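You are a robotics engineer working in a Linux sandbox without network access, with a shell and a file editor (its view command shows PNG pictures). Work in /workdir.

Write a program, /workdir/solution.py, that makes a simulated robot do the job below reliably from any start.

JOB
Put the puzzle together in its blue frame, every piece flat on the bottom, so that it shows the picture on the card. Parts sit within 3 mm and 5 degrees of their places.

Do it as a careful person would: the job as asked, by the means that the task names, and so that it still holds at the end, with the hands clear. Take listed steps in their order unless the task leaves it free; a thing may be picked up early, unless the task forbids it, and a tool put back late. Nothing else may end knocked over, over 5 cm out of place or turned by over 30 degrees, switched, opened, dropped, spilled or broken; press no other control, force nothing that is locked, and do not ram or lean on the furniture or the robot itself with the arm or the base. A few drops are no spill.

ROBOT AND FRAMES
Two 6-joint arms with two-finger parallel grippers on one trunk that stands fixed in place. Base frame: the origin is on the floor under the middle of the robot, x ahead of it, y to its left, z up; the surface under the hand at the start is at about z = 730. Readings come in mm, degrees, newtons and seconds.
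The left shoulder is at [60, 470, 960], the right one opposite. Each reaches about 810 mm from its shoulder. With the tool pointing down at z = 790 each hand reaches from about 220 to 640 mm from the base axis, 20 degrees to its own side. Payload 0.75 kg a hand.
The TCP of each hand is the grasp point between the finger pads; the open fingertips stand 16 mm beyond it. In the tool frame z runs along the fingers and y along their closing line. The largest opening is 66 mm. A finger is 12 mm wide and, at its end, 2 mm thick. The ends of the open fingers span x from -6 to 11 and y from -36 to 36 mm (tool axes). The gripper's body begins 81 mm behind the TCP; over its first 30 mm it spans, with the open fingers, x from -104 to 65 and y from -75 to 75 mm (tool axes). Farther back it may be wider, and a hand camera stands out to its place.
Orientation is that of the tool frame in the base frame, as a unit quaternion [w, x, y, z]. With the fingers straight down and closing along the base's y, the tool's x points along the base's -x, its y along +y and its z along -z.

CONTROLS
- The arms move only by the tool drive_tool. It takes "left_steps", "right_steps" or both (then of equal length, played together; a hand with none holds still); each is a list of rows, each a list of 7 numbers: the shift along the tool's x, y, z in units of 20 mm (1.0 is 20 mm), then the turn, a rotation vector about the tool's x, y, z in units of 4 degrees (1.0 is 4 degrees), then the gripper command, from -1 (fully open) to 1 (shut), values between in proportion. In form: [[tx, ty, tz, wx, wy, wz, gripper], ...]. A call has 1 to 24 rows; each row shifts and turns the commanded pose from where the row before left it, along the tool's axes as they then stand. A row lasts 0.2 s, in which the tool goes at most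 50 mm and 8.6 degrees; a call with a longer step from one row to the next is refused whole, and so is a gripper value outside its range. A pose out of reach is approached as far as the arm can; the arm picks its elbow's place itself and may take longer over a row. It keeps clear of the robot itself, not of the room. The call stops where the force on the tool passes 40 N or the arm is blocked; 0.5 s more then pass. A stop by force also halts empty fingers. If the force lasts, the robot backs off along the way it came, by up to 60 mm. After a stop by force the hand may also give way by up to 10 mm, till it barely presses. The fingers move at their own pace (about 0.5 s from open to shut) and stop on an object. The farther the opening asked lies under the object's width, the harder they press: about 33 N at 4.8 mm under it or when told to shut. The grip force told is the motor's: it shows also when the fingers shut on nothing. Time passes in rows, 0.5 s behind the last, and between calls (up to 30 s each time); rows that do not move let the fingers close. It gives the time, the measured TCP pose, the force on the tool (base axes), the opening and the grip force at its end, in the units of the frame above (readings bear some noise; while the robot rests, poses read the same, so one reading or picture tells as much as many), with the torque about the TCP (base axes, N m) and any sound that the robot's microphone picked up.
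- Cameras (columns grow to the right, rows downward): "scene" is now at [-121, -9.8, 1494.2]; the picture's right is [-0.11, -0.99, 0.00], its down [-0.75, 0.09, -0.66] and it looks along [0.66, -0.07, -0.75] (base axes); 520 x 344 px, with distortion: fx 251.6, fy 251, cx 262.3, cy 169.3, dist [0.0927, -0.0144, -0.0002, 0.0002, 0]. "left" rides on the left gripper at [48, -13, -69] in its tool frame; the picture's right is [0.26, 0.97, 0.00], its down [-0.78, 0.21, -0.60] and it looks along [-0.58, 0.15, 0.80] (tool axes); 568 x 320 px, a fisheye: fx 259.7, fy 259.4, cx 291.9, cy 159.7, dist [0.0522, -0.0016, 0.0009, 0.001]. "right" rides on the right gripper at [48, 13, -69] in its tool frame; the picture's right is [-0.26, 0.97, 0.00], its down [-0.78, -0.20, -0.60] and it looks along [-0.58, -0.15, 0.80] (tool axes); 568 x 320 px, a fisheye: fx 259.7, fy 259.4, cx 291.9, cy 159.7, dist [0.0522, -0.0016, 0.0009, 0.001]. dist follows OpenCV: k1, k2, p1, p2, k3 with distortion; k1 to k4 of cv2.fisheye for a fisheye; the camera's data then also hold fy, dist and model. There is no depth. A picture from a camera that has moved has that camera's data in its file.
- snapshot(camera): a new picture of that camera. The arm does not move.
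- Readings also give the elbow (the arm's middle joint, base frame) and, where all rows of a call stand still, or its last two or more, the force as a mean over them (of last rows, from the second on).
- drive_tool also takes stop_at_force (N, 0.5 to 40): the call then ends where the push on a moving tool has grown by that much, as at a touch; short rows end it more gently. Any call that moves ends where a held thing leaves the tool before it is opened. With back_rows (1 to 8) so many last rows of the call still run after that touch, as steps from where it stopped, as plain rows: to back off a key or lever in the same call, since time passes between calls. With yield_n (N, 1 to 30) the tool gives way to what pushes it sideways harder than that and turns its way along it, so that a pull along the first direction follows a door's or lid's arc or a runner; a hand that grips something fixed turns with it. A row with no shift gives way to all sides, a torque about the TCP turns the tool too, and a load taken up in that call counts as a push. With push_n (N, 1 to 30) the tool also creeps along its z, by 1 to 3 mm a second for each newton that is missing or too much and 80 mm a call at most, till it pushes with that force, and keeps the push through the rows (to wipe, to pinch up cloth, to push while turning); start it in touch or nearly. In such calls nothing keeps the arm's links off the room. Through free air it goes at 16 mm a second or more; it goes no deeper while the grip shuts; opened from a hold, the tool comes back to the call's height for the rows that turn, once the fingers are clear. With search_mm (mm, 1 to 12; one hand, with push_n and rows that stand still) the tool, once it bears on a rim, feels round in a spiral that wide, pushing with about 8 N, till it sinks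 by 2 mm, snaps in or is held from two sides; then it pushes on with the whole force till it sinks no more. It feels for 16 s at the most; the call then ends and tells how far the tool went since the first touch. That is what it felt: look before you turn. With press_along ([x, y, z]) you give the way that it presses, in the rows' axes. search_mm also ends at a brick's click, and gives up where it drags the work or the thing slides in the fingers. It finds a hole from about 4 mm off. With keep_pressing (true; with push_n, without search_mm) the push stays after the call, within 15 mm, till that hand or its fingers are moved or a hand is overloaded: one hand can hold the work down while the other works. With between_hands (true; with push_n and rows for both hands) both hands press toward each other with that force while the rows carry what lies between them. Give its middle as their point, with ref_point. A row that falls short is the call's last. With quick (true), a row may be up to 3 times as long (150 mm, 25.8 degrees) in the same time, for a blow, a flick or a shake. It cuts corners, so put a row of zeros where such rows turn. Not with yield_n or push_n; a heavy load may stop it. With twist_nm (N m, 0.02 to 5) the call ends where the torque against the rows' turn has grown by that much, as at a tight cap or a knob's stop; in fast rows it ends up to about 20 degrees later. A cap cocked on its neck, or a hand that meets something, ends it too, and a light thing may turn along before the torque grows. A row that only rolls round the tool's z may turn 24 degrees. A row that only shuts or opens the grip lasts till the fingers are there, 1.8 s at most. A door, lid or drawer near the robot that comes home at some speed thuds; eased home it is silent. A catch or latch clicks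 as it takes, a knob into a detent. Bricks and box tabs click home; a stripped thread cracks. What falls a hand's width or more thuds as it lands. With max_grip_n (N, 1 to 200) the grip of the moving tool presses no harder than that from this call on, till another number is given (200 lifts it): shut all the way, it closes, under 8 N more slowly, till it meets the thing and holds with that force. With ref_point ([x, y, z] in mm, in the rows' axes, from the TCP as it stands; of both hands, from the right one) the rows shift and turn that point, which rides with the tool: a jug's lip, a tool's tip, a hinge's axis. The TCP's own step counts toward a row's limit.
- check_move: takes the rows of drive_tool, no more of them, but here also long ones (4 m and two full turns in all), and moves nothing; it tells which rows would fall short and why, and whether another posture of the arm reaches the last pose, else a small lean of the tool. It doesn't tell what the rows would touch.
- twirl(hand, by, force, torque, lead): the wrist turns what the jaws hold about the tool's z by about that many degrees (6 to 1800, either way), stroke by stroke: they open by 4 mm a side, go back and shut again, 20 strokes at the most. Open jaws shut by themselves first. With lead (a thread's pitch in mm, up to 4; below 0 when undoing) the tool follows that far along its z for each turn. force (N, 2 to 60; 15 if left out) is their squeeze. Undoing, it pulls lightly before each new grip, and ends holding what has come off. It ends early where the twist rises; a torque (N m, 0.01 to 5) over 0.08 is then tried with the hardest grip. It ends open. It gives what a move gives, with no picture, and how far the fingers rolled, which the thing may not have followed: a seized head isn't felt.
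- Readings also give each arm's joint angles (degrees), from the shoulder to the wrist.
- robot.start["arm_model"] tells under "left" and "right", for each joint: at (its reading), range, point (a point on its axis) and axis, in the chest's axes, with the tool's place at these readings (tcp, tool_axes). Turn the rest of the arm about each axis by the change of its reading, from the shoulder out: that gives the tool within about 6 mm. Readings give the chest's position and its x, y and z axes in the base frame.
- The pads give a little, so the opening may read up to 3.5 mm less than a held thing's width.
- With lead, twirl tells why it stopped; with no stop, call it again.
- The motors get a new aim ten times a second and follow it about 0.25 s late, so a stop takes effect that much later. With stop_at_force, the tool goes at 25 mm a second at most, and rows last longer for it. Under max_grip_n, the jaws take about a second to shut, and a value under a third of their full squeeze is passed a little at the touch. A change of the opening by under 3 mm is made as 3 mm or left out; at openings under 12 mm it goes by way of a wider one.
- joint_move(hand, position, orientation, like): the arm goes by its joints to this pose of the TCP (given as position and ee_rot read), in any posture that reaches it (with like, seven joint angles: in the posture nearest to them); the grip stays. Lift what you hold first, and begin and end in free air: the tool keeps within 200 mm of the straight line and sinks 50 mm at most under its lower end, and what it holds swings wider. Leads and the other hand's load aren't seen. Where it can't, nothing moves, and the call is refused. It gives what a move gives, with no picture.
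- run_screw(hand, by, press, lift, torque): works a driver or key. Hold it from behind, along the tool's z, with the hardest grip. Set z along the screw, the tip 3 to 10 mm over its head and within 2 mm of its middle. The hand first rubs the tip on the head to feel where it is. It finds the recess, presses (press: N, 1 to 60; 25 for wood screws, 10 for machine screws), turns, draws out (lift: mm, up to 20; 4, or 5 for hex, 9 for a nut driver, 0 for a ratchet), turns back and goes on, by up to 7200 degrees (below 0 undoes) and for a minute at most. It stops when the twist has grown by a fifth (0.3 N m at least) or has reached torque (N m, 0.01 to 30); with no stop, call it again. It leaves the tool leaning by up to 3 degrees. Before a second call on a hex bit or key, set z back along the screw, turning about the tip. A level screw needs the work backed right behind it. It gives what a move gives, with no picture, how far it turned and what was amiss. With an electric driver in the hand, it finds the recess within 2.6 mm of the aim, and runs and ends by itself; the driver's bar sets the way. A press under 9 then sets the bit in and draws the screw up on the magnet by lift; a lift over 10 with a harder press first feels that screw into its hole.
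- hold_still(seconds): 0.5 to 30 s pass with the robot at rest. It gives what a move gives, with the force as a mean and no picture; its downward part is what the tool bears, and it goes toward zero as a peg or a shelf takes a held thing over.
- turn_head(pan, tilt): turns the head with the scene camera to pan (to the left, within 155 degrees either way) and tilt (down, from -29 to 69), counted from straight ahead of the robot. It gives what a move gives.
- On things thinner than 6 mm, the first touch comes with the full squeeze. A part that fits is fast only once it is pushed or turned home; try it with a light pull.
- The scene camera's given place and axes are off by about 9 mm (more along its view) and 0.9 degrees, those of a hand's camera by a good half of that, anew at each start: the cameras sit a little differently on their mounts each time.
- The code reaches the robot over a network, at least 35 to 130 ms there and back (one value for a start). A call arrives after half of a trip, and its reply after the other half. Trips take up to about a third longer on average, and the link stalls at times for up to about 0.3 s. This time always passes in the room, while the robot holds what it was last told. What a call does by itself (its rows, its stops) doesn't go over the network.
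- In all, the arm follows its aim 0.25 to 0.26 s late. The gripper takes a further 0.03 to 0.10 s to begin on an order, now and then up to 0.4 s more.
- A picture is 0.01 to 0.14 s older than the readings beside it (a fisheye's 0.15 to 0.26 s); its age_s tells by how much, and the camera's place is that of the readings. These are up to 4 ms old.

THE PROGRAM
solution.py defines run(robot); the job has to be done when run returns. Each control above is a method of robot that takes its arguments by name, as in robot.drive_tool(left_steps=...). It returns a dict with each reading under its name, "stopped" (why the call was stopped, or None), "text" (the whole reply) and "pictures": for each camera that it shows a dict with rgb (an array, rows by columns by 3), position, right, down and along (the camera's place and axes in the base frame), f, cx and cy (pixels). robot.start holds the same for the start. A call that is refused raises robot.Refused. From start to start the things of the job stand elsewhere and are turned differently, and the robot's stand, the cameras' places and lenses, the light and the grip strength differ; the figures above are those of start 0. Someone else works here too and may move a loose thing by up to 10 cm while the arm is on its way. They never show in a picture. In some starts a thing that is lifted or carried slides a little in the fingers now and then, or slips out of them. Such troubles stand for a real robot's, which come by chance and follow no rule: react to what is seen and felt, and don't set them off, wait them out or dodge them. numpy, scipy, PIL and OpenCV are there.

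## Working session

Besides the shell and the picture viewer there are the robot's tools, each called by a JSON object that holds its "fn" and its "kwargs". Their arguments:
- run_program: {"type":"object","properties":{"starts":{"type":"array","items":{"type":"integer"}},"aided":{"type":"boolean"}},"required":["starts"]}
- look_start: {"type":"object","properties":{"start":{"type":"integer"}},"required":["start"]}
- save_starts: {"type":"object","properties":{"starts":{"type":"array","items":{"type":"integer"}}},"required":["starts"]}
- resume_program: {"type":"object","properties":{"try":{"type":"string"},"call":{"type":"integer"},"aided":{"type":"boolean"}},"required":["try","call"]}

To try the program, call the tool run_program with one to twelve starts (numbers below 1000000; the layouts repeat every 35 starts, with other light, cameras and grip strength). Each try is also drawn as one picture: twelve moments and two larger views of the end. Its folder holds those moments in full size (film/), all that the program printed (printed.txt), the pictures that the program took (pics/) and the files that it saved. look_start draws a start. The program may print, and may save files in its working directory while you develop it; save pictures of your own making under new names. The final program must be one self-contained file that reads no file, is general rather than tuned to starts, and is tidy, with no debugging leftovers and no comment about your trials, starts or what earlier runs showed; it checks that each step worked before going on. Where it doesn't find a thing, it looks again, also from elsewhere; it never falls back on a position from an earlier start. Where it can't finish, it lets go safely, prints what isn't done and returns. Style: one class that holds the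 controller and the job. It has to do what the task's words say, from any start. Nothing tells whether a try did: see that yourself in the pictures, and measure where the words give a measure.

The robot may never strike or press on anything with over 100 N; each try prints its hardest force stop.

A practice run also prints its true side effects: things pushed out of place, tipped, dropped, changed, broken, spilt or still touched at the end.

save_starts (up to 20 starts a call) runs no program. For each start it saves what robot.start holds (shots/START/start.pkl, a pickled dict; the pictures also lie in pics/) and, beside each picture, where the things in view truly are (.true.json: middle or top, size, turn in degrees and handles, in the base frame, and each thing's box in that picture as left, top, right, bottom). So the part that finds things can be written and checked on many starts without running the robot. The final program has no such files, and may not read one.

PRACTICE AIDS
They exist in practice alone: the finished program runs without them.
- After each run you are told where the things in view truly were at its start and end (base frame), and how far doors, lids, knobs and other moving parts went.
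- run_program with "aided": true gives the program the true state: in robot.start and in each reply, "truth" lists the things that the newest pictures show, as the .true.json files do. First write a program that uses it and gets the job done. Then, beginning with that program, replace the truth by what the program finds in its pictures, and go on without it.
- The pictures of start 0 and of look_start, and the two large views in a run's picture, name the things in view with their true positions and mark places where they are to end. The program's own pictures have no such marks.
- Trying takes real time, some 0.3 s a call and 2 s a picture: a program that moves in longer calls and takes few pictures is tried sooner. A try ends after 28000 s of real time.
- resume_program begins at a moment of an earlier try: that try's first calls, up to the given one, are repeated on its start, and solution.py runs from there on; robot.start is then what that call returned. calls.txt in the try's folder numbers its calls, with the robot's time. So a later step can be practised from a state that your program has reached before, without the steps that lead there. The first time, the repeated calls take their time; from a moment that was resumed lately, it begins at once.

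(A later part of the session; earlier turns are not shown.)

{"fn": "run_program", "kwargs": {"starts": [40026,41000,42017,43033,44014,45030,46013,47029,48010,49026,50011,51027]}}

```text
start 40026: the program ran to its end; ended at 762 s after 636 calls; force stops 0; side effects: none; picture: runs/031_start40026/film.png
truly, at the start (base frame, mm): puzzle piece middle [332.0, 136.0, 747.0], turned 6.0 degrees; puzzle piece middle [328.0, 40.0, 747.0], turned 68.0 degrees; puzzle piece middle [441.0, -405.0, 747.0], turned -2.0 degrees; puzzle piece middle [414.0, 185.0, 747.0], turned -153.0 degrees; puzzle piece middle [579.0, -602.0, 738.0], turned 60.0 degrees; puzzle piece middle [356.0, -582.0, 738.0], turned 124.0 degrees; puzzle piece middle [603.0, 182.0, 746.0], turned -13.0 degrees; puzzle piece middle [448.0, -573.0, 743.0], turned -7.0 degrees; puzzle piece middle [630.0, 90.0, 738.0], turned 102.0 degrees; puzzle piece middle [434.0, 64.0, 747.0], turned 133.0 degrees; puzzle piece middle [540.0, -342.0, 747.0], turned -163.0 degrees; puzzle piece middle [336.0, -354.0, 747.0], turned 83.0 degrees; puzzle frame middle [430.0, -175.0, 745.0], turned -90.0 degrees; cream project board middle [430.0, -175.0, 737.0], turned -90.0 degrees
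truly, at the end (base frame, mm): puzzle piece middle [379.0, -105.0, 752.0], turned -90.0 degrees; puzzle piece middle [429.0, -99.0, 752.0], turned -90.0 degrees; puzzle piece middle [480.0, -105.0, 752.0], turned -90.0 degrees; puzzle piece middle [386.0, -149.0, 752.0], turned -90.0 degrees; puzzle piece middle [430.0, -149.0, 752.0], turned -90.0 degrees; puzzle piece middle [474.0, -149.0, 752.0], turned -90.0 degrees; puzzle piece middle [379.0, -200.0, 752.0], turned -91.0 degrees; puzzle piece middle [430.0, -200.0, 752.0], turned -90.0 degrees; puzzle piece middle [481.0, -200.0, 752.0], turned -90.0 degrees; puzzle piece middle [385.0, -250.0, 752.0], turned -89.0 degrees; puzzle piece middle [430.0, -243.0, 752.0], turned -90.0 degrees; puzzle piece middle [474.0, -249.0, 752.0], turned -91.0 degrees
The puzzle is complete.

start 41000: the program ran to its end; ended at 696 s after 559 calls; force stops 0; side effects: none; picture: runs/031_start41000/film.png
truly, at the start (base frame, mm): puzzle piece middle [332.0, 86.0, 747.0], turned 6.0 degrees; puzzle piece middle [325.0, -30.0, 747.0], turned 104.0 degrees; puzzle piece middle [466.0, -421.0, 747.0], turned 37.0 degrees; puzzle piece middle [568.0, -19.0, 747.0], turned -105.0 degrees; puzzle piece middle [579.0, -591.0, 747.0], turned 154.0 degrees; puzzle piece middle [318.0, -611.0, 744.0], turned 147.0 degrees; puzzle piece middle [458.0, 206.0, 738.0], turned 34.0 degrees; puzzle piece middle [452.0, -685.0, 738.0], turned 113.0 degrees; puzzle piece middle [531.0, 106.0, 747.0], turned -101.0 degrees; puzzle piece middle [453.0, -46.0, 747.0], turned 27.0 degrees; puzzle piece middle [559.0, -477.0, 747.0], turned -127.0 degrees; puzzle piece middle [361.0, -451.0, 747.0], turned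 -29.0 degrees; puzzle frame middle [430.0, -225.0, 745.0], turned -90.0 degrees; cream project board middle [430.0, -225.0, 737.0], turned -90.0 degrees
truly, at the end (base frame, mm): puzzle piece middle [380.0, -154.0, 752.0], turned -90.0 degrees; puzzle piece middle [431.0, -148.0, 752.0], turned -90.0 degrees; puzzle piece middle [482.0, -154.0, 752.0], turned -90.0 degrees; puzzle piece middle [387.0, -198.0, 752.0], turned -90.0 degrees; puzzle piece middle [431.0, -198.0, 752.0], turned -90.0 degrees; puzzle piece middle [475.0, -198.0, 752.0], turned -90.0 degrees; puzzle piece middle [380.0, -249.0, 752.0], turned -91.0 degrees; puzzle piece middle [430.0, -249.0, 752.0], turned -90.0 degrees; puzzle piece middle [481.0, -249.0, 752.0], turned -91.0 degrees; puzzle piece middle [386.0, -298.0, 752.0], turned -90.0 degrees; puzzle piece middle [430.0, -292.0, 752.0], turned -91.0 degrees; puzzle piece middle [474.0, -299.0, 752.0], turned -90.0 degrees; puzzle frame middle [431.0, -225.0, 745.0], turned -90.0 degrees; cream project board middle [430.0, -225.0, 737.0], turned -90.0 degrees
The puzzle is complete.

start 42017: the program ran to its end; ended at 578 s after 503 calls; force stops 0; side effects: none; picture: runs/031_start42017/film.png
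truly, at the start (base frame, mm): puzzle piece middle [232.0, 236.0, 747.0], turned 6.0 degrees; puzzle piece middle [225.0, 120.0, 747.0], turned 104.0 degrees; puzzle piece middle [357.0, -268.0, 747.0], turned 81.0 degrees; puzzle piece middle [406.0, 127.0, 747.0], turned -74.0 degrees; puzzle piece middle [512.0, -434.0, 744.0], turned 73.0 degrees; puzzle piece middle [308.0, -471.0, 743.0], turned -136.0 degrees; puzzle piece middle [480.0, 115.0, 747.0], turned -91.0 degrees; puzzle piece middle [330.0, -385.0, 747.0], turned 98.0 degrees; puzzle piece middle [521.0, 198.0, 744.0], turned -175.0 degrees; puzzle piece middle [303.0, 338.0, 738.0], turned -47.0 degrees; puzzle piece middle [467.0, -303.0, 747.0], turned -60.0 degrees; puzzle piece middle [261.0, -303.0, 747.0], turned -135.0 degrees; puzzle frame middle [330.0, -75.0, 745.0], turned -90.0 degrees; cream project board middle [330.0, -75.0, 737.0], turned -90.0 degrees; harbour picture card middle [631.0, -29.0, 841.0], turned -89.0 degrees
truly, at the end (base frame, mm): puzzle piece middle [280.0, -4.0, 752.0], turned -90.0 degrees; puzzle piece middle [330.0, 2.0, 752.0], turned -91.0 degrees; puzzle piece middle [381.0, -5.0, 752.0], turned -90.0 degrees; puzzle piece middle [286.0, -48.0, 752.0], turned -91.0 degrees; puzzle piece middle [330.0, -49.0, 752.0], turned -90.0 degrees; puzzle piece middle [374.0, -49.0, 752.0], turned -90.0 degrees; puzzle piece middle [279.0, -99.0, 752.0], turned -90.0 degrees; puzzle piece middle [330.0, -99.0, 752.0], turned -91.0 degrees; puzzle piece middle [381.0, -100.0, 752.0], turned -90.0 degrees; puzzle piece middle [286.0, -148.0, 752.0], turned -90.0 degrees; puzzle piece middle [330.0, -142.0, 752.0], turned -90.0 degrees; puzzle piece middle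 [374.0, -150.0, 752.0], turned -91.0 degrees
The puzzle is complete.

start 43033: the program ran to its end; ended at 708 s after 594 calls; force stops 0; side effects: none; picture: runs/031_start43033/film.png
truly, at the start (base frame, mm): puzzle piece middle [282.0, 186.0, 747.0], turned 6.0 degrees; puzzle piece middle [273.0, 96.0, 747.0], turned -93.0 degrees; puzzle piece middle [402.0, -398.0, 747.0], turned -25.0 degrees; puzzle piece middle [464.0, 47.0, 747.0], turned 12.0 degrees; puzzle piece middle [499.0, -524.0, 743.0], turned -87.0 degrees; puzzle piece middle [268.0, -440.0, 747.0], turned 47.0 degrees; puzzle piece middle [454.0, 171.0, 747.0], turned -162.0 degrees; puzzle piece middle [364.0, -508.0, 744.0], turned 87.0 degrees; puzzle piece middle [478.0, 251.0, 745.0], turned 0.0 degrees; puzzle piece middle [572.0, 109.0, 743.0], turned 14.0 degrees; puzzle piece middle [535.0, -308.0, 747.0], turned 17.0 degrees; puzzle piece middle [302.0, -339.0, 747.0], turned 60.0 degrees; puzzle frame middle [380.0, -125.0, 745.0], turned -90.0 degrees; cream project board middle [380.0, -125.0, 737.0], turned -90.0 degrees; harbour picture card middle [695.0, -179.0, 841.0], turned -87.0 degrees
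truly, at the end (base frame, mm): puzzle piece middle [330.0, -55.0, 752.0], turned -90.0 degrees; puzzle piece middle [381.0, -48.0, 752.0], turned -90.0 degrees; puzzle piece middle [432.0, -55.0, 752.0], turned -90.0 degrees; puzzle piece middle [337.0, -98.0, 752.0], turned -90.0 degrees; puzzle piece middle [381.0, -98.0, 752.0], turned -90.0 degrees; puzzle piece middle [425.0, -98.0, 752.0], turned -90.0 degrees; puzzle piece middle [330.0, -150.0, 752.0], turned -90.0 degrees; puzzle piece middle [381.0, -150.0, 752.0], turned -90.0 degrees; puzzle piece middle [432.0, -149.0, 752.0], turned -90.0 degrees; puzzle piece middle [337.0, -199.0, 752.0], turned -89.0 degrees; puzzle piece middle [381.0, -192.0, 752.0], turned -90.0 degrees; puzzle piece middle [425.0, -199.0, 752.0], turned -90.0 degrees
The puzzle is complete.

start 44014: the program ran to its end; ended at 660 s after 543 calls; force stops 0; side effects: none; picture: runs/031_start44014/film.png
truly, at the start (base frame, mm): puzzle piece middle [282.0, 236.0, 747.0], turned 6.0 degrees; puzzle piece middle [275.0, 120.0, 747.0], turned 104.0 degrees; puzzle piece middle [548.0, -231.0, 748.0], turned -175.0 degrees; puzzle piece middle [537.0, 99.0, 747.0], turned 80.0 degrees; puzzle piece middle [426.0, -363.0, 747.0], turned -81.0 degrees; puzzle piece middle [270.0, -456.0, 744.0], turned -84.0 degrees; puzzle piece middle [315.0, 302.0, 745.0], turned -180.0 degrees; puzzle piece middle [475.0, -517.0, 738.0], turned 51.0 degrees; puzzle piece middle [535.0, 299.0, 746.0], turned -111.0 degrees; puzzle piece middle [419.0, 330.0, 738.0], turned 123.0 degrees; puzzle piece middle [541.0, -97.0, 747.0], turned 139.0 degrees; puzzle piece middle [268.0, -288.0, 747.0], turned 153.0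 degrees; box of coloured card middle [245.0, -880.0, 769.0], turned -180.0 degrees
truly, at the end (base frame, mm): puzzle piece middle [331.0, -4.0, 752.0], turned -90.0 degrees; puzzle piece middle [382.0, 3.0, 752.0], turned -91.0 degrees; puzzle piece middle [433.0, -5.0, 752.0], turned -91.0 degrees; puzzle piece middle [337.0, -48.0, 752.0], turned -90.0 degrees; puzzle piece middle [381.0, -48.0, 752.0], turned -90.0 degrees; puzzle piece middle [426.0, -49.0, 752.0], turned -91.0 degrees; puzzle piece middle [330.0, -99.0, 752.0], turned -90.0 degrees; puzzle piece middle [381.0, -99.0, 752.0], turned -91.0 degrees; puzzle piece middle [432.0, -100.0, 752.0], turned -91.0 degrees; puzzle piece middle [337.0, -148.0, 752.0], turned -90.0 degrees; puzzle piece middle [381.0, -142.0, 752.0], turned -91.0 degrees; puzzle piece middle [424.0, -149.0, 752.0], turned -91.0 degrees
The puzzle is complete.

start 45030: the program ran to its end; ended at 683 s after 565 calls; force stops 0; side effects: none; picture: runs/031_start45030/film.png
truly, at the start (base frame, mm): puzzle piece middle [282.0, 186.0, 747.0], turned 6.0 degrees; puzzle piece middle [266.0, 100.0, 747.0], turned 179.0 degrees; puzzle piece middle [531.0, -206.0, 747.0], turned 114.0 degrees; puzzle piece middle [526.0, 75.0, 747.0], turned 7.0 degrees; puzzle piece middle [505.0, -484.0, 747.0], turned 0.0 degrees; puzzle piece middle [262.0, -506.0, 744.0], turned 90.0 degrees; puzzle piece middle [572.0, 203.0, 743.0], turned 133.0 degrees; puzzle piece middle [388.0, -509.0, 744.0], turned -93.0 degrees; puzzle piece middle [435.0, 275.0, 743.0], turned -33.0 degrees; puzzle piece middle [389.0, 105.0, 747.0], turned -173.0 degrees; puzzle piece middle [485.0, -313.0, 747.0], turned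 -94.0 degrees; puzzle piece middle [348.0, -396.0, 747.0], turned -10.0 degrees; puzzle frame middle [380.0, -125.0, 745.0], turned -90.0 degrees; cream project board middle [380.0, -125.0, 737.0], turned -90.0 degrees; harbour picture card middle [677.0, -214.0, 841.0], turned -92.0 degrees
truly, at the end (base frame, mm): puzzle piece middle [329.0, -55.0, 752.0], turned -89.0 degrees; puzzle piece middle [380.0, -48.0, 752.0], turned -90.0 degrees; puzzle piece middle [431.0, -54.0, 752.0], turned -89.0 degrees; puzzle piece middle [337.0, -98.0, 752.0], turned -90.0 degrees; puzzle piece middle [381.0, -98.0, 752.0], turned -89.0 degrees; puzzle piece middle [425.0, -98.0, 752.0], turned -90.0 degrees; puzzle piece middle [330.0, -149.0, 752.0], turned -90.0 degrees; puzzle piece middle [381.0, -149.0, 752.0], turned -90.0 degrees; puzzle piece middle [432.0, -149.0, 752.0], turned -90.0 degrees; puzzle piece middle [338.0, -199.0, 752.0], turned -90.0 degrees; puzzle piece middle [381.0, -192.0, 752.0], turned -89.0 degrees; puzzle piece middle [425.0, -198.0, 752.0], turned -90.0 degrees
The puzzle is complete.

start 46013: the program ran to its end; ended at 655 s after 590 calls; force stops 0; side effects: none; picture: runs/031_start46013/film.png
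truly, at the start (base frame, mm): puzzle piece middle [267.0, 194.0, 747.0], turned -155.0 degrees; puzzle piece middle [275.0, 70.0, 747.0], turned 104.0 degrees; puzzle piece middle [401.0, -343.0, 747.0], turned 54.0 degrees; puzzle piece middle [520.0, 255.0, 745.0], turned 84.0 degrees; puzzle piece middle [542.0, -433.0, 747.0], turned 114.0 degrees; puzzle piece middle [386.0, -520.0, 743.0], turned 37.0 degrees; puzzle piece middle [573.0, 142.0, 743.0], turned -61.0 degrees; puzzle piece middle [295.0, -454.0, 747.0], turned -20.0 degrees; puzzle piece middle [398.0, 311.0, 738.0], turned -50.0 degrees; puzzle piece middle [429.0, 142.0, 747.0], turned 44.0 degrees; puzzle piece middle [527.0, -60.0, 747.0], turned 110.0 degrees; puzzle piece middle [297.0, -348.0, 747.0], turned 129.0 degrees; puzzle frame middle [380.0, -125.0, 745.0], turned -90.0 degrees; cream project board middle [380.0, -125.0, 737.0], turned -90.0 degrees
truly, at the end (base frame, mm): puzzle piece middle [331.0, -53.0, 752.0], turned -90.0 degrees; puzzle piece middle [381.0, -47.0, 752.0], turned -91.0 degrees; puzzle piece middle [432.0, -55.0, 752.0], turned -90.0 degrees; puzzle piece middle [337.0, -97.0, 752.0], turned -91.0 degrees; puzzle piece middle [381.0, -98.0, 752.0], turned -90.0 degrees; puzzle piece middle [425.0, -98.0, 752.0], turned -90.0 degrees; puzzle piece middle [330.0, -148.0, 752.0], turned -90.0 degrees; puzzle piece middle [381.0, -148.0, 752.0], turned -91.0 degrees; puzzle piece middle [432.0, -149.0, 752.0], turned -90.0 degrees; puzzle piece middle [337.0, -198.0, 752.0], turned -90.0 degrees; puzzle piece middle [381.0, -191.0, 752.0], turned -91.0 degrees; puzzle piece middle [425.0, -199.0, 752.0], turned -91.0 degrees
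The puzzle is complete.

start 47029: the program ran to its end; ended at 613 s after 502 calls; force stops 0; side effects: none; picture: runs/031_start47029/film.png
truly, at the start (base frame, mm): puzzle piece middle [282.0, 86.0, 747.0], turned 6.0 degrees; puzzle piece middle [275.0, -30.0, 747.0], turned 104.0 degrees; puzzle piece middle [390.0, -407.0, 747.0], turned -59.0 degrees; puzzle piece middle [551.0, 0.0, 747.0], turned -73.0 degrees; puzzle piece middle [517.0, -559.0, 747.0], turned -171.0 degrees; puzzle piece middle [355.0, -630.0, 738.0], turned 1.0 degrees; puzzle piece middle [501.0, 122.0, 747.0], turned 118.0 degrees; puzzle piece middle [279.0, -570.0, 747.0], turned 168.0 degrees; puzzle piece middle [327.0, 187.0, 738.0], turned -167.0 degrees; puzzle piece middle [397.0, -64.0, 747.0], turned 90.0 degrees; puzzle piece middle [542.0, -451.0, 747.0], turned -175.0 degrees; puzzle piece middle [535.0, -358.0, 747.0], turned 79.0 degrees; puzzle frame middle [380.0, -225.0, 745.0], turned -90.0 degrees; cream project board middle [380.0, -225.0, 737.0], turned -90.0 degrees
truly, at the end (base frame, mm): puzzle piece middle [329.0, -155.0, 752.0], turned -90.0 degrees; puzzle piece middle [379.0, -148.0, 752.0], turned -90.0 degrees; puzzle piece middle [430.0, -155.0, 752.0], turned -90.0 degrees; puzzle piece middle [336.0, -199.0, 752.0], turned -90.0 degrees; puzzle piece middle [380.0, -199.0, 752.0], turned -90.0 degrees; puzzle piece middle [424.0, -198.0, 752.0], turned -90.0 degrees; puzzle piece middle [329.0, -250.0, 752.0], turned -91.0 degrees; puzzle piece middle [379.0, -250.0, 752.0], turned -89.0 degrees; puzzle piece middle [431.0, -249.0, 752.0], turned -90.0 degrees; puzzle piece middle [335.0, -299.0, 752.0],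 turned -91.0 degrees; puzzle piece middle [379.0, -293.0, 752.0], turned -90.0 degrees; puzzle piece middle [424.0, -299.0, 752.0], turned -90.0 degrees; puzzle frame middle [380.0, -225.0, 745.0], turned -90.0 degrees; cream project board middle [380.0, -225.0, 737.0], turned -90.0 degrees
The puzzle is complete.

start 48010: the program ran to its end; ended at 814 s after 695 calls; force stops 0; side effects: none; picture: runs/031_start48010/film.png
truly, at the start (base frame, mm): puzzle piece middle [282.0, 86.0, 747.0], turned 6.0 degrees; puzzle piece middle [275.0, -30.0, 747.0], turned 104.0 degrees; puzzle piece middle [533.0, -313.0, 747.0], turned -2.0 degrees; puzzle piece middle [404.0, 109.0, 747.0], turned 173.0 degrees; puzzle piece middle [501.0, -599.0, 746.0], turned 164.0 degrees; puzzle piece middle [273.0, -509.0, 747.0], turned 155.0 degrees; puzzle piece middle [393.0, 0.0, 747.0], turned 79.0 degrees; puzzle piece middle [350.0, -616.0, 744.0], turned -10.0 degrees; puzzle piece middle [481.0, 73.0, 747.0], turned -81.0 degrees; puzzle piece middle [558.0, 69.0, 745.0], turned -179.0 degrees; puzzle piece middle [534.0, -181.0, 747.0], turned 180.0 degrees; puzzle piece middle [489.0, -410.0, 747.0], turned 167.0 degrees; puzzle frame middle [380.0, -225.0, 745.0], turned -90.0 degrees; cream project board middle [380.0, -225.0, 737.0], turned -90.0 degrees
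truly, at the end (base frame, mm): puzzle piece middle [330.0, -154.0, 752.0], turned -90.0 degrees; puzzle piece middle [380.0, -148.0, 752.0], turned -91.0 degrees; puzzle piece middle [431.0, -156.0, 752.0], turned -91.0 degrees; puzzle piece middle [336.0, -198.0, 752.0], turned -90.0 degrees; puzzle piece middle [380.0, -199.0, 752.0], turned -90.0 degrees; puzzle piece middle [424.0, -199.0, 752.0], turned -91.0 degrees; puzzle piece middle [329.0, -249.0, 752.0], turned -91.0 degrees; puzzle piece middle [380.0, -250.0, 752.0], turned -91.0 degrees; puzzle piece middle [431.0, -250.0, 752.0], turned -91.0 degrees; puzzle piece middle [335.0, -298.0, 752.0], turned -91.0 degrees; puzzle piece middle [379.0, -292.0, 752.0], turned -91.0 degrees; puzzle piece middle [423.0, -300.0, 752.0], turned -91.0 degrees; puzzle frame middle [379.0, -225.0, 745.0], turned -91.0 degrees; cream project board middle [380.0, -225.0, 737.0], turned -90.0 degrees
The puzzle is complete.

start 49026: the program ran to its end; ended at 686 s after 552 calls; force stops 0; side effects: none; picture: runs/031_start49026/film.png
truly, at the start (base frame, mm): puzzle piece middle [282.0, 36.0, 747.0], turned 6.0 degrees; puzzle piece middle [275.0, -80.0, 747.0], turned 104.0 degrees; puzzle piece middle [477.0, -495.0, 747.0], turned -70.0 degrees; puzzle piece middle [544.0, -117.0, 747.0], turned 125.0 degrees; puzzle piece middle [530.0, -637.0, 747.0], turned -110.0 degrees; puzzle piece middle [275.0, -592.0, 747.0], turned 1.0 degrees; puzzle piece middle [346.0, 175.0, 738.0], turned 16.0 degrees; puzzle piece middle [392.0, -639.0, 747.0], turned -173.0 degrees; puzzle piece middle [485.0, 83.0, 747.0], turned -5.0 degrees; puzzle piece middle [380.0, -59.0, 747.0],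 turned -29.0 degrees; puzzle piece middle [562.0, -495.0, 744.0], turned 110.0 degrees; puzzle piece middle [315.0, -495.0, 747.0], turned 121.0 degrees; puzzle frame middle [380.0, -275.0, 745.0], turned -90.0 degrees; cream project board middle [380.0, -275.0, 737.0], turned -90.0 degrees; harbour picture card middle [705.0, -258.0, 841.0], turned -84.0 degrees
truly, at the end (base frame, mm): puzzle piece middle [331.0, -204.0, 752.0], turned -90.0 degrees; puzzle piece middle [382.0, -197.0, 752.0], turned -90.0 degrees; puzzle piece middle [432.0, -204.0, 752.0], turned -90.0 degrees; puzzle piece middle [338.0, -247.0, 752.0], turned -90.0 degrees; puzzle piece middle [381.0, -247.0, 752.0], turned -90.0 degrees; puzzle piece middle [425.0, -248.0, 752.0], turned -90.0 degrees; puzzle piece middle [331.0, -298.0, 752.0], turned -90.0 degrees; puzzle piece middle [381.0, -298.0, 752.0], turned -91.0 degrees; puzzle piece middle [432.0, -299.0, 752.0], turned -90.0 degrees; puzzle piece middle [338.0, -347.0, 752.0], turned -91.0 degrees; puzzle piece middle [381.0, -341.0, 752.0], turned -90.0 degrees; puzzle piece middle [425.0, -349.0, 752.0], turned -91.0 degrees; puzzle frame middle [381.0, -274.0, 745.0], turned -90.0 degrees; cream project board middle [380.0, -275.0, 737.0], turned -90.0 degrees
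The puzzle is complete.

start 50011: the program ran to its end; ended at 798 s after 684 calls; force stops 0; side effects: none; picture: runs/031_start50011/film.png
truly, at the start (base frame, mm): puzzle piece middle [327.0, 111.0, 747.0], turned 106.0 degrees; puzzle piece middle [325.0, 20.0, 747.0], turned 104.0 degrees; puzzle piece middle [430.0, -417.0, 747.0], turned 3.0 degrees; puzzle piece middle [546.0, -5.0, 747.0], turned -55.0 degrees; puzzle piece middle [579.0, -465.0, 747.0], turned -55.0 degrees; puzzle piece middle [333.0, -471.0, 747.0], turned -90.0 degrees; puzzle piece middle [411.0, 111.0, 747.0], turned 84.0 degrees; puzzle piece middle [426.0, -551.0, 746.0], turned -46.0 degrees; puzzle piece middle [562.0, 184.0, 747.0], turned -73.0 degrees; puzzle piece middle [442.0, 8.0, 747.0], turned -59.0 degrees; puzzle piece middle [592.0, -309.0, 747.0], turned 155.0 degrees; puzzle piece middle [346.0, -376.0, 747.0], turned -176.0 degrees; puzzle frame middle [430.0, -175.0, 745.0], turned -90.0 degrees; cream project board middle [430.0, -175.0, 737.0], turned -90.0 degrees
truly, at the end (base frame, mm): puzzle piece middle [380.0, -105.0, 752.0], turned -90.0 degrees; puzzle piece middle [430.0, -98.0, 752.0], turned -90.0 degrees; puzzle piece middle [481.0, -105.0, 752.0], turned -90.0 degrees; puzzle piece middle [387.0, -149.0, 752.0], turned -90.0 degrees; puzzle piece middle [431.0, -148.0, 752.0], turned -89.0 degrees; puzzle piece middle [475.0, -148.0, 752.0], turned -90.0 degrees; puzzle piece middle [380.0, -200.0, 752.0], turned -89.0 degrees; puzzle piece middle [431.0, -199.0, 752.0], turned -90.0 degrees; puzzle piece middle [482.0, -199.0, 752.0], turned -90.0 degrees; puzzle piece middle [387.0, -249.0, 752.0], turned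 -90.0 degrees; puzzle piece middle [431.0, -242.0, 752.0], turned -90.0 degrees; puzzle piece middle [475.0, -249.0, 752.0], turned -90.0 degrees
The puzzle is complete.

start 51027: the program ran to its end; ended at 685 s after 576 calls; force stops 0; side effects: none; picture: runs/031_start51027/film.png
truly, at the start (base frame, mm): puzzle piece middle [333.0, 233.0, 747.0], turned -6.0 degrees; puzzle piece middle [325.0, 70.0, 747.0], turned 104.0 degrees; puzzle piece middle [373.0, -309.0, 747.0], turned 144.0 degrees; puzzle piece middle [536.0, 77.0, 747.0], turned -10.0 degrees; puzzle piece middle [608.0, -463.0, 745.0], turned 65.0 degrees; puzzle piece middle [332.0, -520.0, 743.0], turned -38.0 degrees; puzzle piece middle [439.0, 224.0, 747.0], turned 81.0 degrees; puzzle piece middle [419.0, -467.0, 747.0], turned -12.0 degrees; puzzle piece middle [577.0, 227.0, 747.0], turned -80.0 degrees; puzzle piece middle [624.0, 135.0, 743.0], turned -112.0 degrees; puzzle piece middle [581.0, -231.0, 747.0], turned -81.0 degrees; puzzle piece middle [556.0, -330.0, 747.0], turned 5.0 degrees; puzzle frame middle [430.0, -125.0, 745.0], turned -90.0 degrees; cream project board middle [430.0, -125.0, 737.0], turned -90.0 degrees
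truly, at the end (base frame, mm): puzzle piece middle [379.0, -54.0, 752.0], turned -89.0 degrees; puzzle piece middle [430.0, -48.0, 752.0], turned -90.0 degrees; puzzle piece middle [481.0, -54.0, 752.0], turned -90.0 degrees; puzzle piece middle [387.0, -98.0, 752.0], turned -90.0 degrees; puzzle piece middle [430.0, -98.0, 752.0], turned -89.0 degrees; puzzle piece middle [474.0, -98.0, 752.0], turned -90.0 degrees; puzzle piece middle [380.0, -149.0, 752.0], turned -90.0 degrees; puzzle piece middle [431.0, -149.0, 752.0], turned -90.0 degrees; puzzle piece middle [481.0, -149.0, 752.0], turned -90.0 degrees; puzzle piece middle [387.0, -199.0, 752.0], turned -90.0 degrees; puzzle piece middle [431.0, -192.0, 752.0], turned -90.0 degrees; puzzle piece middle [475.0, -199.0, 752.0], turned -90.0 degrees
The puzzle is complete.
```

{"fn": "run_program", "kwargs": {"starts": [60023,61005,62024,63005,64027,65009,66026,67012,68032,69013,70029,71010]}}

```text
start 60023: the program ran to its end; ended at 688 s after 598 calls; force stops 0; side effects: none; picture: runs/032_start60023/film.png
truly, at the start (base frame, mm): puzzle piece middle [282.0, 186.0, 747.0], turned 6.0 degrees; puzzle piece middle [275.0, 70.0, 747.0], turned 104.0 degrees; puzzle piece middle [407.0, -323.0, 747.0], turned 178.0 degrees; puzzle piece middle [345.0, 280.0, 738.0], turned 129.0 degrees; puzzle piece middle [532.0, -403.0, 747.0], turned -170.0 degrees; puzzle piece middle [271.0, -502.0, 746.0], turned -136.0 degrees; puzzle piece middle [517.0, 306.0, 738.0], turned 166.0 degrees; puzzle piece middle [495.0, -558.0, 738.0], turned 81.0 degrees; puzzle piece middle [548.0, 165.0, 747.0], turned -47.0 degrees; puzzle piece middle [401.0, 91.0, 747.0], turned -84.0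 degrees; puzzle piece middle [518.0, -281.0, 747.0], turned 83.0 degrees; puzzle piece middle [548.0, -198.0, 747.0], turned 77.0 degrees; puzzle frame middle [380.0, -125.0, 745.0], turned -90.0 degrees; cream project board middle [380.0, -125.0, 737.0], turned -90.0 degrees; harbour picture card middle [702.0, -173.0, 841.0], turned -84.0 degrees
truly, at the end (base frame, mm): puzzle piece middle [330.0, -54.0, 752.0], turned -90.0 degrees; puzzle piece middle [381.0, -47.0, 752.0], turned -90.0 degrees; puzzle piece middle [432.0, -54.0, 752.0], turned -90.0 degrees; puzzle piece middle [337.0, -98.0, 752.0], turned -90.0 degrees; puzzle piece middle [381.0, -98.0, 752.0], turned -90.0 degrees; puzzle piece middle [425.0, -98.0, 752.0], turned -90.0 degrees; puzzle piece middle [331.0, -148.0, 752.0], turned -90.0 degrees; puzzle piece middle [382.0, -148.0, 752.0], turned -90.0 degrees; puzzle piece middle [432.0, -149.0, 752.0], turned -90.0 degrees; puzzle piece middle [337.0, -198.0, 752.0], turned -90.0 degrees; puzzle piece middle [381.0, -191.0, 752.0], turned -91.0 degrees; puzzle piece middle [425.0, -198.0, 752.0], turned -91.0 degrees
The puzzle is complete.

start 61005: the program ran to its end; ended at 671 s after 563 calls; force stops 0; side effects: none; picture: runs/032_start61005/film.png
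truly, at the start (base frame, mm): puzzle piece middle [315.0, 137.0, 747.0], turned -67.0 degrees; puzzle piece middle [325.0, -30.0, 747.0], turned 104.0 degrees; puzzle piece middle [458.0, -497.0, 747.0], turned -57.0 degrees; puzzle piece middle [556.0, -19.0, 747.0], turned 111.0 degrees; puzzle piece middle [569.0, -600.0, 746.0], turned -85.0 degrees; puzzle piece middle [327.0, -506.0, 747.0], turned -90.0 degrees; puzzle piece middle [629.0, 133.0, 743.0], turned -177.0 degrees; puzzle piece middle [414.0, -635.0, 738.0], turned -105.0 degrees; puzzle piece middle [499.0, 127.0, 747.0], turned 86.0 degrees; puzzle piece middle [416.0, 51.0, 747.0], turned -14.0 degrees; puzzle piece middle [605.0, -378.0, 746.0], turned -10.0 degrees; puzzle piece middle [340.0, -427.0, 747.0], turned -103.0 degrees; puzzle frame middle [430.0, -225.0, 745.0], turned -90.0 degrees; cream project board middle [430.0, -225.0, 737.0], turned -90.0 degrees
truly, at the end (base frame, mm): puzzle piece middle [381.0, -154.0, 752.0], turned -90.0 degrees; puzzle piece middle [431.0, -147.0, 752.0], turned -90.0 degrees; puzzle piece middle [482.0, -154.0, 752.0], turned -90.0 degrees; puzzle piece middle [388.0, -197.0, 752.0], turned -90.0 degrees; puzzle piece middle [431.0, -197.0, 752.0], turned -90.0 degrees; puzzle piece middle [475.0, -197.0, 752.0], turned -90.0 degrees; puzzle piece middle [381.0, -248.0, 752.0], turned -91.0 degrees; puzzle piece middle [431.0, -248.0, 752.0], turned -90.0 degrees; puzzle piece middle [482.0, -248.0, 752.0], turned -90.0 degrees; puzzle piece middle [387.0, -298.0, 752.0], turned -90.0 degrees; puzzle piece middle [431.0, -291.0, 752.0], turned -90.0 degrees; puzzle piece middle [475.0, -298.0, 752.0], turned -91.0 degrees; puzzle frame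 middle [431.0, -224.0, 745.0], turned -90.0 degrees; cream project board middle [430.0, -225.0, 737.0], turned -90.0 degrees
The puzzle is complete.

start 62024: the program ran to its end; ended at 609 s after 533 calls; force stops 0; side effects: none; picture: runs/032_start62024/film.png
truly, at the start (base frame, mm): puzzle piece middle [232.0, 36.0, 747.0], turned 6.0 degrees; puzzle piece middle [490.0, -178.0, 747.0], turned -36.0 degrees; puzzle piece middle [411.0, -491.0, 747.0], turned 118.0 degrees; puzzle piece middle [471.0, -76.0, 747.0], turned -31.0 degrees; puzzle piece middle [394.0, -626.0, 747.0], turned 142.0 degrees; puzzle piece middle [223.0, -647.0, 747.0], turned -148.0 degrees; puzzle piece middle [309.0, 174.0, 738.0], turned 29.0 degrees; puzzle piece middle [516.0, -612.0, 744.0], turned -92.0 degrees; puzzle piece middle [460.0, 34.0, 747.0], turned 37.0 degrees; puzzle piece middle [319.0, -30.0, 747.0], turned -61.0 degrees; puzzle piece middle [485.0, -376.0, 747.0], turned 8.0 degrees; puzzle piece middle [211.0, -541.0, 747.0], turned -27.0 degrees; puzzle frame middle [330.0, -275.0, 745.0], turned -90.0 degrees; cream project board middle [330.0, -275.0, 737.0], turned -90.0 degrees; harbour picture card middle [660.0, -257.0, 841.0], turned -99.0 degrees
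truly, at the end (base frame, mm): puzzle piece middle [280.0, -205.0, 752.0], turned -90.0 degrees; puzzle piece middle [331.0, -198.0, 752.0], turned -90.0 degrees; puzzle piece middle [382.0, -205.0, 752.0], turned -90.0 degrees; puzzle piece middle [287.0, -248.0, 752.0], turned -90.0 degrees; puzzle piece middle [331.0, -249.0, 752.0], turned -90.0 degrees; puzzle piece middle [375.0, -249.0, 752.0], turned -90.0 degrees; puzzle piece middle [280.0, -299.0, 752.0], turned -90.0 degrees; puzzle piece middle [331.0, -299.0, 752.0], turned -90.0 degrees; puzzle piece middle [382.0, -300.0, 752.0], turned -90.0 degrees; puzzle piece middle [287.0, -348.0, 752.0], turned -90.0 degrees; puzzle piece middle [331.0, -342.0, 752.0], turned -91.0 degrees; puzzle piece middle [374.0, -350.0, 752.0], turned -91.0 degrees; puzzle frame middle [330.0, -275.0, 745.0], turned -90.0 degrees; cream project board middle [330.0, -275.0, 737.0], turned -90.0 degrees; harbour picture card middle [660.0, -257.0, 841.0], turned -99.0 degrees
The puzzle is complete.

start 63005: the program ran to its end; ended at 674 s after 584 calls; force stops 0; side effects: none; picture: runs/032_start63005/film.png
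truly, at the start (base frame, mm): puzzle piece middle [382.0, 186.0, 747.0], turned 6.0 degrees; puzzle piece middle [375.0, 70.0, 747.0], turned 104.0 degrees; puzzle piece middle [476.0, -333.0, 747.0], turned 43.0 degrees; puzzle piece middle [603.0, 282.0, 738.0], turned -121.0 degrees; puzzle piece middle [634.0, -451.0, 747.0], turned -27.0 degrees; puzzle piece middle [391.0, -529.0, 738.0], turned -146.0 degrees; puzzle piece middle [449.0, 272.0, 743.0], turned 100.0 degrees; puzzle piece middle [494.0, -504.0, 745.0], turned -176.0 degrees; puzzle piece middle [566.0, 182.0, 747.0], turned 26.0 degrees; puzzle piece middle [539.0, 83.0, 747.0], turned -44.0 degrees; puzzle piece middle [630.0, -263.0, 747.0], turned -15.0 degrees; puzzle piece middle [381.0, -321.0, 747.0], turned 79.0 degrees; puzzle frame middle [480.0, -125.0, 745.0], turned -90.0 degrees; cream project board middle [480.0, -125.0, 737.0], turned -90.0 degrees
truly, at the end (base frame, mm): puzzle piece middle [430.0, -54.0, 752.0], turned -90.0 degrees; puzzle piece middle [481.0, -48.0, 752.0], turned -90.0 degrees; puzzle piece middle [532.0, -55.0, 752.0], turned -90.0 degrees; puzzle piece middle [437.0, -98.0, 752.0], turned -91.0 degrees; puzzle piece middle [481.0, -98.0, 752.0], turned -90.0 degrees; puzzle piece middle [525.0, -98.0, 752.0], turned -90.0 degrees; puzzle piece middle [430.0, -149.0, 752.0], turned -90.0 degrees; puzzle piece middle [481.0, -149.0, 752.0], turned -90.0 degrees; puzzle piece middle [532.0, -149.0, 752.0], turned -90.0 degrees; puzzle piece middle [437.0, -199.0, 752.0], turned -90.0 degrees; puzzle piece middle [480.0, -192.0, 752.0], turned -90.0 degrees; puzzle piece middle [524.0, -199.0, 752.0], turned -91.0 degrees
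The puzzle is complete.

start 64027: the program ran to its end; ended at 648 s after 508 calls; force stops 0; side effects: none; picture: runs/032_start64027/film.png
truly, at the start (base frame, mm): puzzle piece middle [331.0, 212.0, 747.0], turned -24.0 degrees; puzzle piece middle [574.0, 5.0, 747.0], turned 18.0 degrees; puzzle piece middle [437.0, -269.0, 747.0], turned 7.0 degrees; puzzle piece middle [463.0, 113.0, 747.0], turned 20.0 degrees; puzzle piece middle [580.0, -510.0, 738.0], turned -170.0 degrees; puzzle piece middle [325.0, -392.0, 747.0], turned 1.0 degrees; puzzle piece middle [439.0, 325.0, 743.0], turned 102.0 degrees; puzzle piece middle [436.0, -419.0, 747.0], turned 124.0 degrees; puzzle piece middle [622.0, 268.0, 744.0], turned 1.0 degrees; puzzle piece middle [513.0, 221.0, 747.0], turned 47.0 degrees; puzzle piece middle [552.0, -277.0, 747.0], turned -45.0 degrees; puzzle piece middle [345.0, -300.0, 747.0], turned -163.0 degrees; puzzle frame middle [430.0, -75.0, 745.0], turned -90.0 degrees; cream project board middle [430.0, -75.0, 737.0], turned -90.0 degrees
truly, at the end (base frame, mm): puzzle piece middle [380.0, -4.0, 752.0], turned -91.0 degrees; puzzle piece middle [431.0, 2.0, 752.0], turned -91.0 degrees; puzzle piece middle [482.0, -5.0, 752.0], turned -91.0 degrees; puzzle piece middle [387.0, -48.0, 752.0], turned -90.0 degrees; puzzle piece middle [431.0, -48.0, 752.0], turned -90.0 degrees; puzzle piece middle [475.0, -49.0, 752.0], turned -91.0 degrees; puzzle piece middle [380.0, -99.0, 752.0], turned -90.0 degrees; puzzle piece middle [431.0, -99.0, 752.0], turned -91.0 degrees; puzzle piece middle [481.0, -100.0, 752.0], turned -91.0 degrees; puzzle piece middle [386.0, -148.0, 752.0], turned -90.0 degrees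; puzzle piece middle [430.0, -142.0, 752.0], turned -90.0 degrees; puzzle piece middle [474.0, -149.0, 752.0], turned -91.0 degrees; box of coloured card middle [295.0, -880.0, 769.0], turned 180.0 degrees
The puzzle is complete.

start 65009: the program ran to its end; ended at 755 s after 588 calls; force stops 0; side effects: none; picture: runs/032_start65009/film.png
truly, at the start (base frame, mm): puzzle piece middle [283.0, 156.0, 747.0], turned 29.0 degrees; puzzle piece middle [275.0, 70.0, 747.0], turned 104.0 degrees; puzzle piece middle [405.0, -291.0, 747.0], turned -97.0 degrees; puzzle piece middle [409.0, 172.0, 747.0], turned 75.0 degrees; puzzle piece middle [507.0, -501.0, 746.0], turned 28.0 degrees; puzzle piece middle [275.0, -442.0, 747.0], turned 1.0 degrees; puzzle piece middle [464.0, 284.0, 738.0], turned -54.0 degrees; puzzle piece middle [357.0, -468.0, 747.0], turned -16.0 degrees; puzzle piece middle [537.0, 47.0, 747.0], turned -63.0 degrees; puzzle piece middle [285.0, 262.0, 744.0], turned -79.0 degrees; puzzle piece middle [511.0, -297.0, 747.0], turned 153.0 degrees; puzzle piece middle [535.0, -163.0, 747.0], turned 53.0 degrees; puzzle frame middle [380.0, -125.0, 745.0], turned -90.0 degrees; cream project board middle [380.0, -125.0, 737.0], turned -90.0 degrees; harbour picture card middle [713.0, -45.0, 841.0], turned -74.0 degrees
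truly, at the end (base frame, mm): puzzle piece middle [331.0, -54.0, 752.0], turned -90.0 degrees; puzzle piece middle [381.0, -47.0, 752.0], turned -90.0 degrees; puzzle piece middle [432.0, -54.0, 752.0], turned -90.0 degrees; puzzle piece middle [337.0, -97.0, 752.0], turned -90.0 degrees; puzzle piece middle [381.0, -98.0, 752.0], turned -91.0 degrees; puzzle piece middle [425.0, -98.0, 752.0], turned -90.0 degrees; puzzle piece middle [330.0, -149.0, 752.0], turned -92.0 degrees; puzzle piece middle [381.0, -149.0, 752.0], turned -90.0 degrees; puzzle piece middle [432.0, -149.0, 752.0], turned -91.0 degrees; puzzle piece middle [336.0, -198.0, 752.0], turned -90.0 degrees; puzzle piece middle [380.0, -192.0, 752.0], turned -92.0 degrees; puzzle piece middle [425.0, -199.0, 752.0], turned -90.0 degrees
The puzzle is complete.

start 66026: the program ran to its end; ended at 754 s after 607 calls; force stops 0; side effects: none; picture: runs/032_start66026/film.png
truly, at the start (base frame, mm): puzzle piece middle [312.0, 179.0, 747.0], turned -39.0 degrees; puzzle piece middle [325.0, 70.0, 747.0], turned 104.0 degrees; puzzle piece middle [570.0, -152.0, 747.0], turned 1.0 degrees; puzzle piece middle [570.0, 48.0, 747.0], turned 45.0 degrees; puzzle piece middle [577.0, -472.0, 747.0], turned -174.0 degrees; puzzle piece middle [361.0, -461.0, 747.0], turned 92.0 degrees; puzzle piece middle [498.0, 162.0, 747.0], turned 52.0 degrees; puzzle piece middle [444.0, -477.0, 747.0], turned -179.0 degrees; puzzle piece middle [588.0, 193.0, 747.0], turned -113.0 degrees; puzzle piece middle [424.0, 75.0, 747.0], turned -87.0 degrees; puzzle piece middle [516.0, -358.0, 747.0], turned -6.0 degrees; puzzle piece middle [416.0, -389.0, 747.0], turned 86.0 degrees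; puzzle frame middle [430.0, -125.0, 745.0], turned -90.0 degrees; cream project board middle [430.0, -125.0, 737.0], turned -90.0 degrees; harbour picture card middle [724.0, -81.0, 841.0], turned -88.0 degrees
truly, at the end (base frame, mm): puzzle piece middle [380.0, -54.0, 752.0], turned -90.0 degrees; puzzle piece middle [431.0, -48.0, 752.0], turned -90.0 degrees; puzzle piece middle [481.0, -55.0, 752.0], turned -90.0 degrees; puzzle piece middle [386.0, -98.0, 752.0], turned -90.0 degrees; puzzle piece middle [430.0, -98.0, 752.0], turned -90.0 degrees; puzzle piece middle [475.0, -98.0, 752.0], turned -90.0 degrees; puzzle piece middle [380.0, -148.0, 752.0], turned -90.0 degrees; puzzle piece middle [430.0, -149.0, 752.0], turned -90.0 degrees; puzzle piece middle [481.0, -149.0, 752.0], turned -90.0 degrees; puzzle piece middle [386.0, -198.0, 752.0], turned -90.0 degrees; puzzle piece middle [430.0, -191.0, 752.0], turned -91.0 degrees; puzzle piece middle [474.0, -199.0, 752.0], turned -91.0 degrees
The puzzle is complete.

start 67012: the program ran to its end; ended at 614 s after 533 calls; force stops 0; side effects: none; picture: runs/032_start67012/film.png
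truly, at the start (base frame, mm): puzzle piece middle [221.0, 110.0, 747.0], turned 173.0 degrees; puzzle piece middle [225.0, -30.0, 747.0], turned 104.0 degrees; puzzle piece middle [337.0, -419.0, 747.0], turned 7.0 degrees; puzzle piece middle [524.0, 26.0, 743.0], turned 16.0 degrees; puzzle piece middle [471.0, -579.0, 747.0], turned -155.0 degrees; puzzle piece middle [250.0, -626.0, 738.0], turned -101.0 degrees; puzzle piece middle [325.0, 132.0, 747.0], turned -108.0 degrees; puzzle piece middle [342.0, -599.0, 746.0], turned 81.0 degrees; puzzle piece middle [427.0, 128.0, 747.0], turned -31.0 degrees; puzzle piece middle [440.0, -37.0, 747.0], turned 159.0 degrees; puzzle piece middle [485.0, -427.0, 747.0], turned 115.0 degrees; puzzle piece middle [254.0, -436.0, 747.0], turned -13.0 degrees; puzzle frame middle [330.0, -225.0, 745.0], turned -90.0 degrees; cream project board middle [330.0, -225.0, 737.0], turned -90.0 degrees; harbour picture card middle [676.0, -255.0, 841.0], turned -87.0 degrees
truly, at the end (base frame, mm): puzzle piece middle [280.0, -154.0, 752.0], turned -90.0 degrees; puzzle piece middle [330.0, -148.0, 752.0], turned -91.0 degrees; puzzle piece middle [381.0, -155.0, 752.0], turned -90.0 degrees; puzzle piece middle [286.0, -198.0, 752.0], turned -91.0 degrees; puzzle piece middle [330.0, -198.0, 752.0], turned -90.0 degrees; puzzle piece middle [374.0, -199.0, 752.0], turned -90.0 degrees; puzzle piece middle [279.0, -249.0, 752.0], turned -90.0 degrees; puzzle piece middle [330.0, -249.0, 752.0], turned -91.0 degrees; puzzle piece middle [381.0, -250.0, 752.0], turned -90.0 degrees; puzzle piece middle [286.0, -298.0, 752.0], turned -90.0 degrees; puzzle piece middle [330.0, -292.0, 752.0], turned -91.0 degrees; puzzle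 piece middle [374.0, -299.0, 752.0], turned -91.0 degrees; puzzle frame middle [330.0, -225.0, 745.0], turned -90.0 degrees; cream project board middle [330.0, -225.0, 737.0], turned -90.0 degrees
The puzzle is complete.

start 68032: the program ran to its end; ended at 725 s after 608 calls; force stops 0; side effects: none; picture: runs/032_start68032/film.png
truly, at the start (base frame, mm): puzzle piece middle [366.0, 200.0, 747.0], turned 170.0 degrees; puzzle piece middle [375.0, 120.0, 747.0], turned 104.0 degrees; puzzle piece middle [630.0, -127.0, 747.0], turned -119.0 degrees; puzzle piece middle [634.0, 99.0, 747.0], turned -136.0 degrees; puzzle piece middle [520.0, -360.0, 747.0], turned 35.0 degrees; puzzle piece middle [408.0, -474.0, 743.0], turned -52.0 degrees; puzzle piece middle [477.0, 216.0, 747.0], turned 147.0 degrees; puzzle piece middle [671.0, -432.0, 744.0], turned -109.0 degrees; puzzle piece middle [595.0, 300.0, 746.0], turned 128.0 degrees; puzzle piece middle [480.0, 113.0, 747.0], turned 179.0 degrees; puzzle piece middle [642.0, -219.0, 747.0], turned -3.0 degrees; puzzle piece middle [381.0, -271.0, 747.0], turned 79.0 degrees; puzzle frame middle [480.0, -75.0, 745.0], turned -90.0 degrees; cream project board middle [480.0, -75.0, 737.0], turned -90.0 degrees
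truly, at the end (base frame, mm): puzzle piece middle [430.0, -4.0, 752.0], turned -90.0 degrees; puzzle piece middle [480.0, 3.0, 752.0], turned -90.0 degrees; puzzle piece middle [531.0, -4.0, 752.0], turned -90.0 degrees; puzzle piece middle [437.0, -47.0, 752.0], turned -90.0 degrees; puzzle piece middle [480.0, -47.0, 752.0], turned -90.0 degrees; puzzle piece middle [524.0, -47.0, 752.0], turned -90.0 degrees; puzzle piece middle [430.0, -98.0, 752.0], turned -91.0 degrees; puzzle piece middle [480.0, -98.0, 752.0], turned -90.0 degrees; puzzle piece middle [531.0, -99.0, 752.0], turned -90.0 degrees; puzzle piece middle [436.0, -148.0, 752.0], turned -90.0 degrees; puzzle piece middle [480.0, -141.0, 752.0], turned -90.0 degrees; puzzle piece middle [524.0, -148.0, 752.0], turned -91.0 degrees; box of coloured card middle [345.0, -880.0, 769.0], turned 180.0 degrees
The puzzle is complete.

start 69013: the program ran to its end; ended at 678 s after 549 calls; force stops 0; side effects: none; picture: runs/032_start69013/film.png
truly, at the start (base frame, mm): puzzle piece middle [282.0, 136.0, 747.0], turned 6.0 degrees; puzzle piece middle [273.0, 65.0, 747.0], turned -91.0 degrees; puzzle piece middle [498.0, -445.0, 747.0], turned 173.0 degrees; puzzle piece middle [525.0, 56.0, 747.0], turned -65.0 degrees; puzzle piece middle [527.0, -541.0, 747.0], turned 58.0 degrees; puzzle piece middle [299.0, -560.0, 744.0], turned -42.0 degrees; puzzle piece middle [380.0, 135.0, 747.0], turned -11.0 degrees; puzzle piece middle [398.0, -513.0, 747.0], turned 25.0 degrees; puzzle piece middle [500.0, 174.0, 747.0], turned -46.0 degrees; puzzle piece middle [403.0, 52.0, 747.0], turned -104.0 degrees; puzzle piece middle [448.0, -348.0, 747.0], turned 136.0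 degrees; puzzle piece middle [265.0, -347.0, 747.0], turned -49.0 degrees; puzzle frame middle [380.0, -175.0, 745.0], turned -90.0 degrees; cream project board middle [380.0, -175.0, 737.0], turned -90.0 degrees; harbour picture card middle [682.0, -245.0, 841.0], turned -90.0 degrees
truly, at the end (base frame, mm): puzzle piece middle [331.0, -104.0, 752.0], turned -91.0 degrees; puzzle piece middle [381.0, -98.0, 752.0], turned -90.0 degrees; puzzle piece middle [432.0, -105.0, 752.0], turned -90.0 degrees; puzzle piece middle [337.0, -148.0, 752.0], turned -90.0 degrees; puzzle piece middle [381.0, -148.0, 752.0], turned -90.0 degrees; puzzle piece middle [425.0, -148.0, 752.0], turned -90.0 degrees; puzzle piece middle [330.0, -199.0, 752.0], turned -91.0 degrees; puzzle piece middle [381.0, -199.0, 752.0], turned -90.0 degrees; puzzle piece middle [432.0, -199.0, 752.0], turned -90.0 degrees; puzzle piece middle [336.0, -248.0, 752.0], turned -90.0 degrees; puzzle piece middle [381.0, -242.0, 752.0], turned -91.0 degrees; puzzle piece middle [425.0, -249.0, 752.0], turned -91.0 degrees
The puzzle is complete.

start 70029: the program ran to its end; ended at 706 s after 595 calls; force stops 0; side effects: none; picture: runs/032_start70029/film.png
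truly, at the start (base frame, mm): puzzle piece middle [316.0, 266.0, 747.0], turned 99.0 degrees; puzzle piece middle [328.0, 101.0, 747.0], turned 29.0 degrees; puzzle piece middle [418.0, -311.0, 747.0], turned -174.0 degrees; puzzle piece middle [447.0, 241.0, 747.0], turned 110.0 degrees; puzzle piece middle [599.0, -481.0, 743.0], turned -85.0 degrees; puzzle piece middle [341.0, -464.0, 744.0], turned 141.0 degrees; puzzle piece middle [528.0, 348.0, 738.0], turned 114.0 degrees; puzzle piece middle [595.0, -385.0, 747.0], turned -70.0 degrees; puzzle piece middle [370.0, 367.0, 738.0], turned -98.0 degrees; puzzle piece middle [624.0, 165.0, 743.0], turned -46.0 degrees; puzzle piece middle [583.0, -148.0, 747.0], turned 130.0 degrees; puzzle piece middle [313.0, -252.0, 747.0], turned 31.0 degrees; puzzle frame middle [430.0, -75.0, 745.0], turned -90.0 degrees; cream project board middle [430.0, -75.0, 737.0], turned -90.0 degrees
truly, at the end (base frame, mm): puzzle piece middle [381.0, -3.0, 752.0], turned -90.0 degrees; puzzle piece middle [431.0, 3.0, 752.0], turned -91.0 degrees; puzzle piece middle [482.0, -4.0, 752.0], turned -90.0 degrees; puzzle piece middle [387.0, -47.0, 752.0], turned -91.0 degrees; puzzle piece middle [431.0, -48.0, 752.0], turned -89.0 degrees; puzzle piece middle [475.0, -48.0, 752.0], turned -90.0 degrees; puzzle piece middle [380.0, -98.0, 752.0], turned -89.0 degrees; puzzle piece middle [431.0, -98.0, 752.0], turned -91.0 degrees; puzzle piece middle [482.0, -99.0, 752.0], turned -90.0 degrees; puzzle piece middle [387.0, -148.0, 752.0], turned -90.0 degrees; puzzle piece middle [431.0, -141.0, 752.0], turned -91.0 degrees; puzzle piece middle [475.0, -149.0, 752.0], turned -91.0 degrees; box of coloured card middle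 [295.0, -880.0, 769.0], turned 180.0 degrees
The puzzle is complete.

start 71010: the program ran to its end; ended at 659 s after 572 calls; force stops 0; side effects: none; picture: runs/032_start71010/film.png
truly, at the start (base frame, mm): puzzle piece middle [228.0, 208.0, 747.0], turned -34.0 degrees; puzzle piece middle [226.0, 50.0, 747.0], turned -85.0 degrees; puzzle piece middle [338.0, -295.0, 747.0], turned -142.0 degrees; puzzle piece middle [481.0, 47.0, 747.0], turned -135.0 degrees; puzzle piece middle [473.0, -444.0, 747.0], turned -174.0 degrees; puzzle piece middle [246.0, -532.0, 742.0], turned 56.0 degrees; puzzle piece middle [331.0, 260.0, 744.0], turned -68.0 degrees; puzzle piece middle [271.0, -428.0, 747.0], turned 56.0 degrees; puzzle piece middle [425.0, 214.0, 747.0], turned 59.0 degrees; puzzle piece middle [354.0, 61.0, 747.0], turned -45.0 degrees; puzzle piece middle [449.0, -333.0, 747.0], turned -37.0 degrees; puzzle piece middle [217.0, -333.0, 747.0], turned 103.0 degrees; puzzle frame middle [330.0, -125.0, 745.0], turned -90.0 degrees; cream project board middle [330.0, -125.0, 737.0], turned -90.0 degrees; harbour picture card middle [667.0, -203.0, 841.0], turned -67.0 degrees
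truly, at the end (base frame, mm): puzzle piece middle [279.0, -54.0, 752.0], turned -90.0 degrees; puzzle piece middle [330.0, -47.0, 752.0], turned -91.0 degrees; puzzle piece middle [381.0, -54.0, 752.0], turned -90.0 degrees; puzzle piece middle [286.0, -97.0, 752.0], turned -90.0 degrees; puzzle piece middle [330.0, -97.0, 752.0], turned -90.0 degrees; puzzle piece middle [374.0, -98.0, 752.0], turned -90.0 degrees; puzzle piece middle [280.0, -148.0, 752.0], turned -90.0 degrees; puzzle piece middle [330.0, -148.0, 752.0], turned -90.0 degrees; puzzle piece middle [381.0, -149.0, 752.0], turned -90.0 degrees; puzzle piece middle [286.0, -198.0, 752.0], turned -90.0 degrees; puzzle piece middle [330.0, -191.0, 752.0], turned -90.0 degrees; puzzle piece middle [374.0, -199.0, 752.0], turned -90.0 degrees
The puzzle is complete.
```

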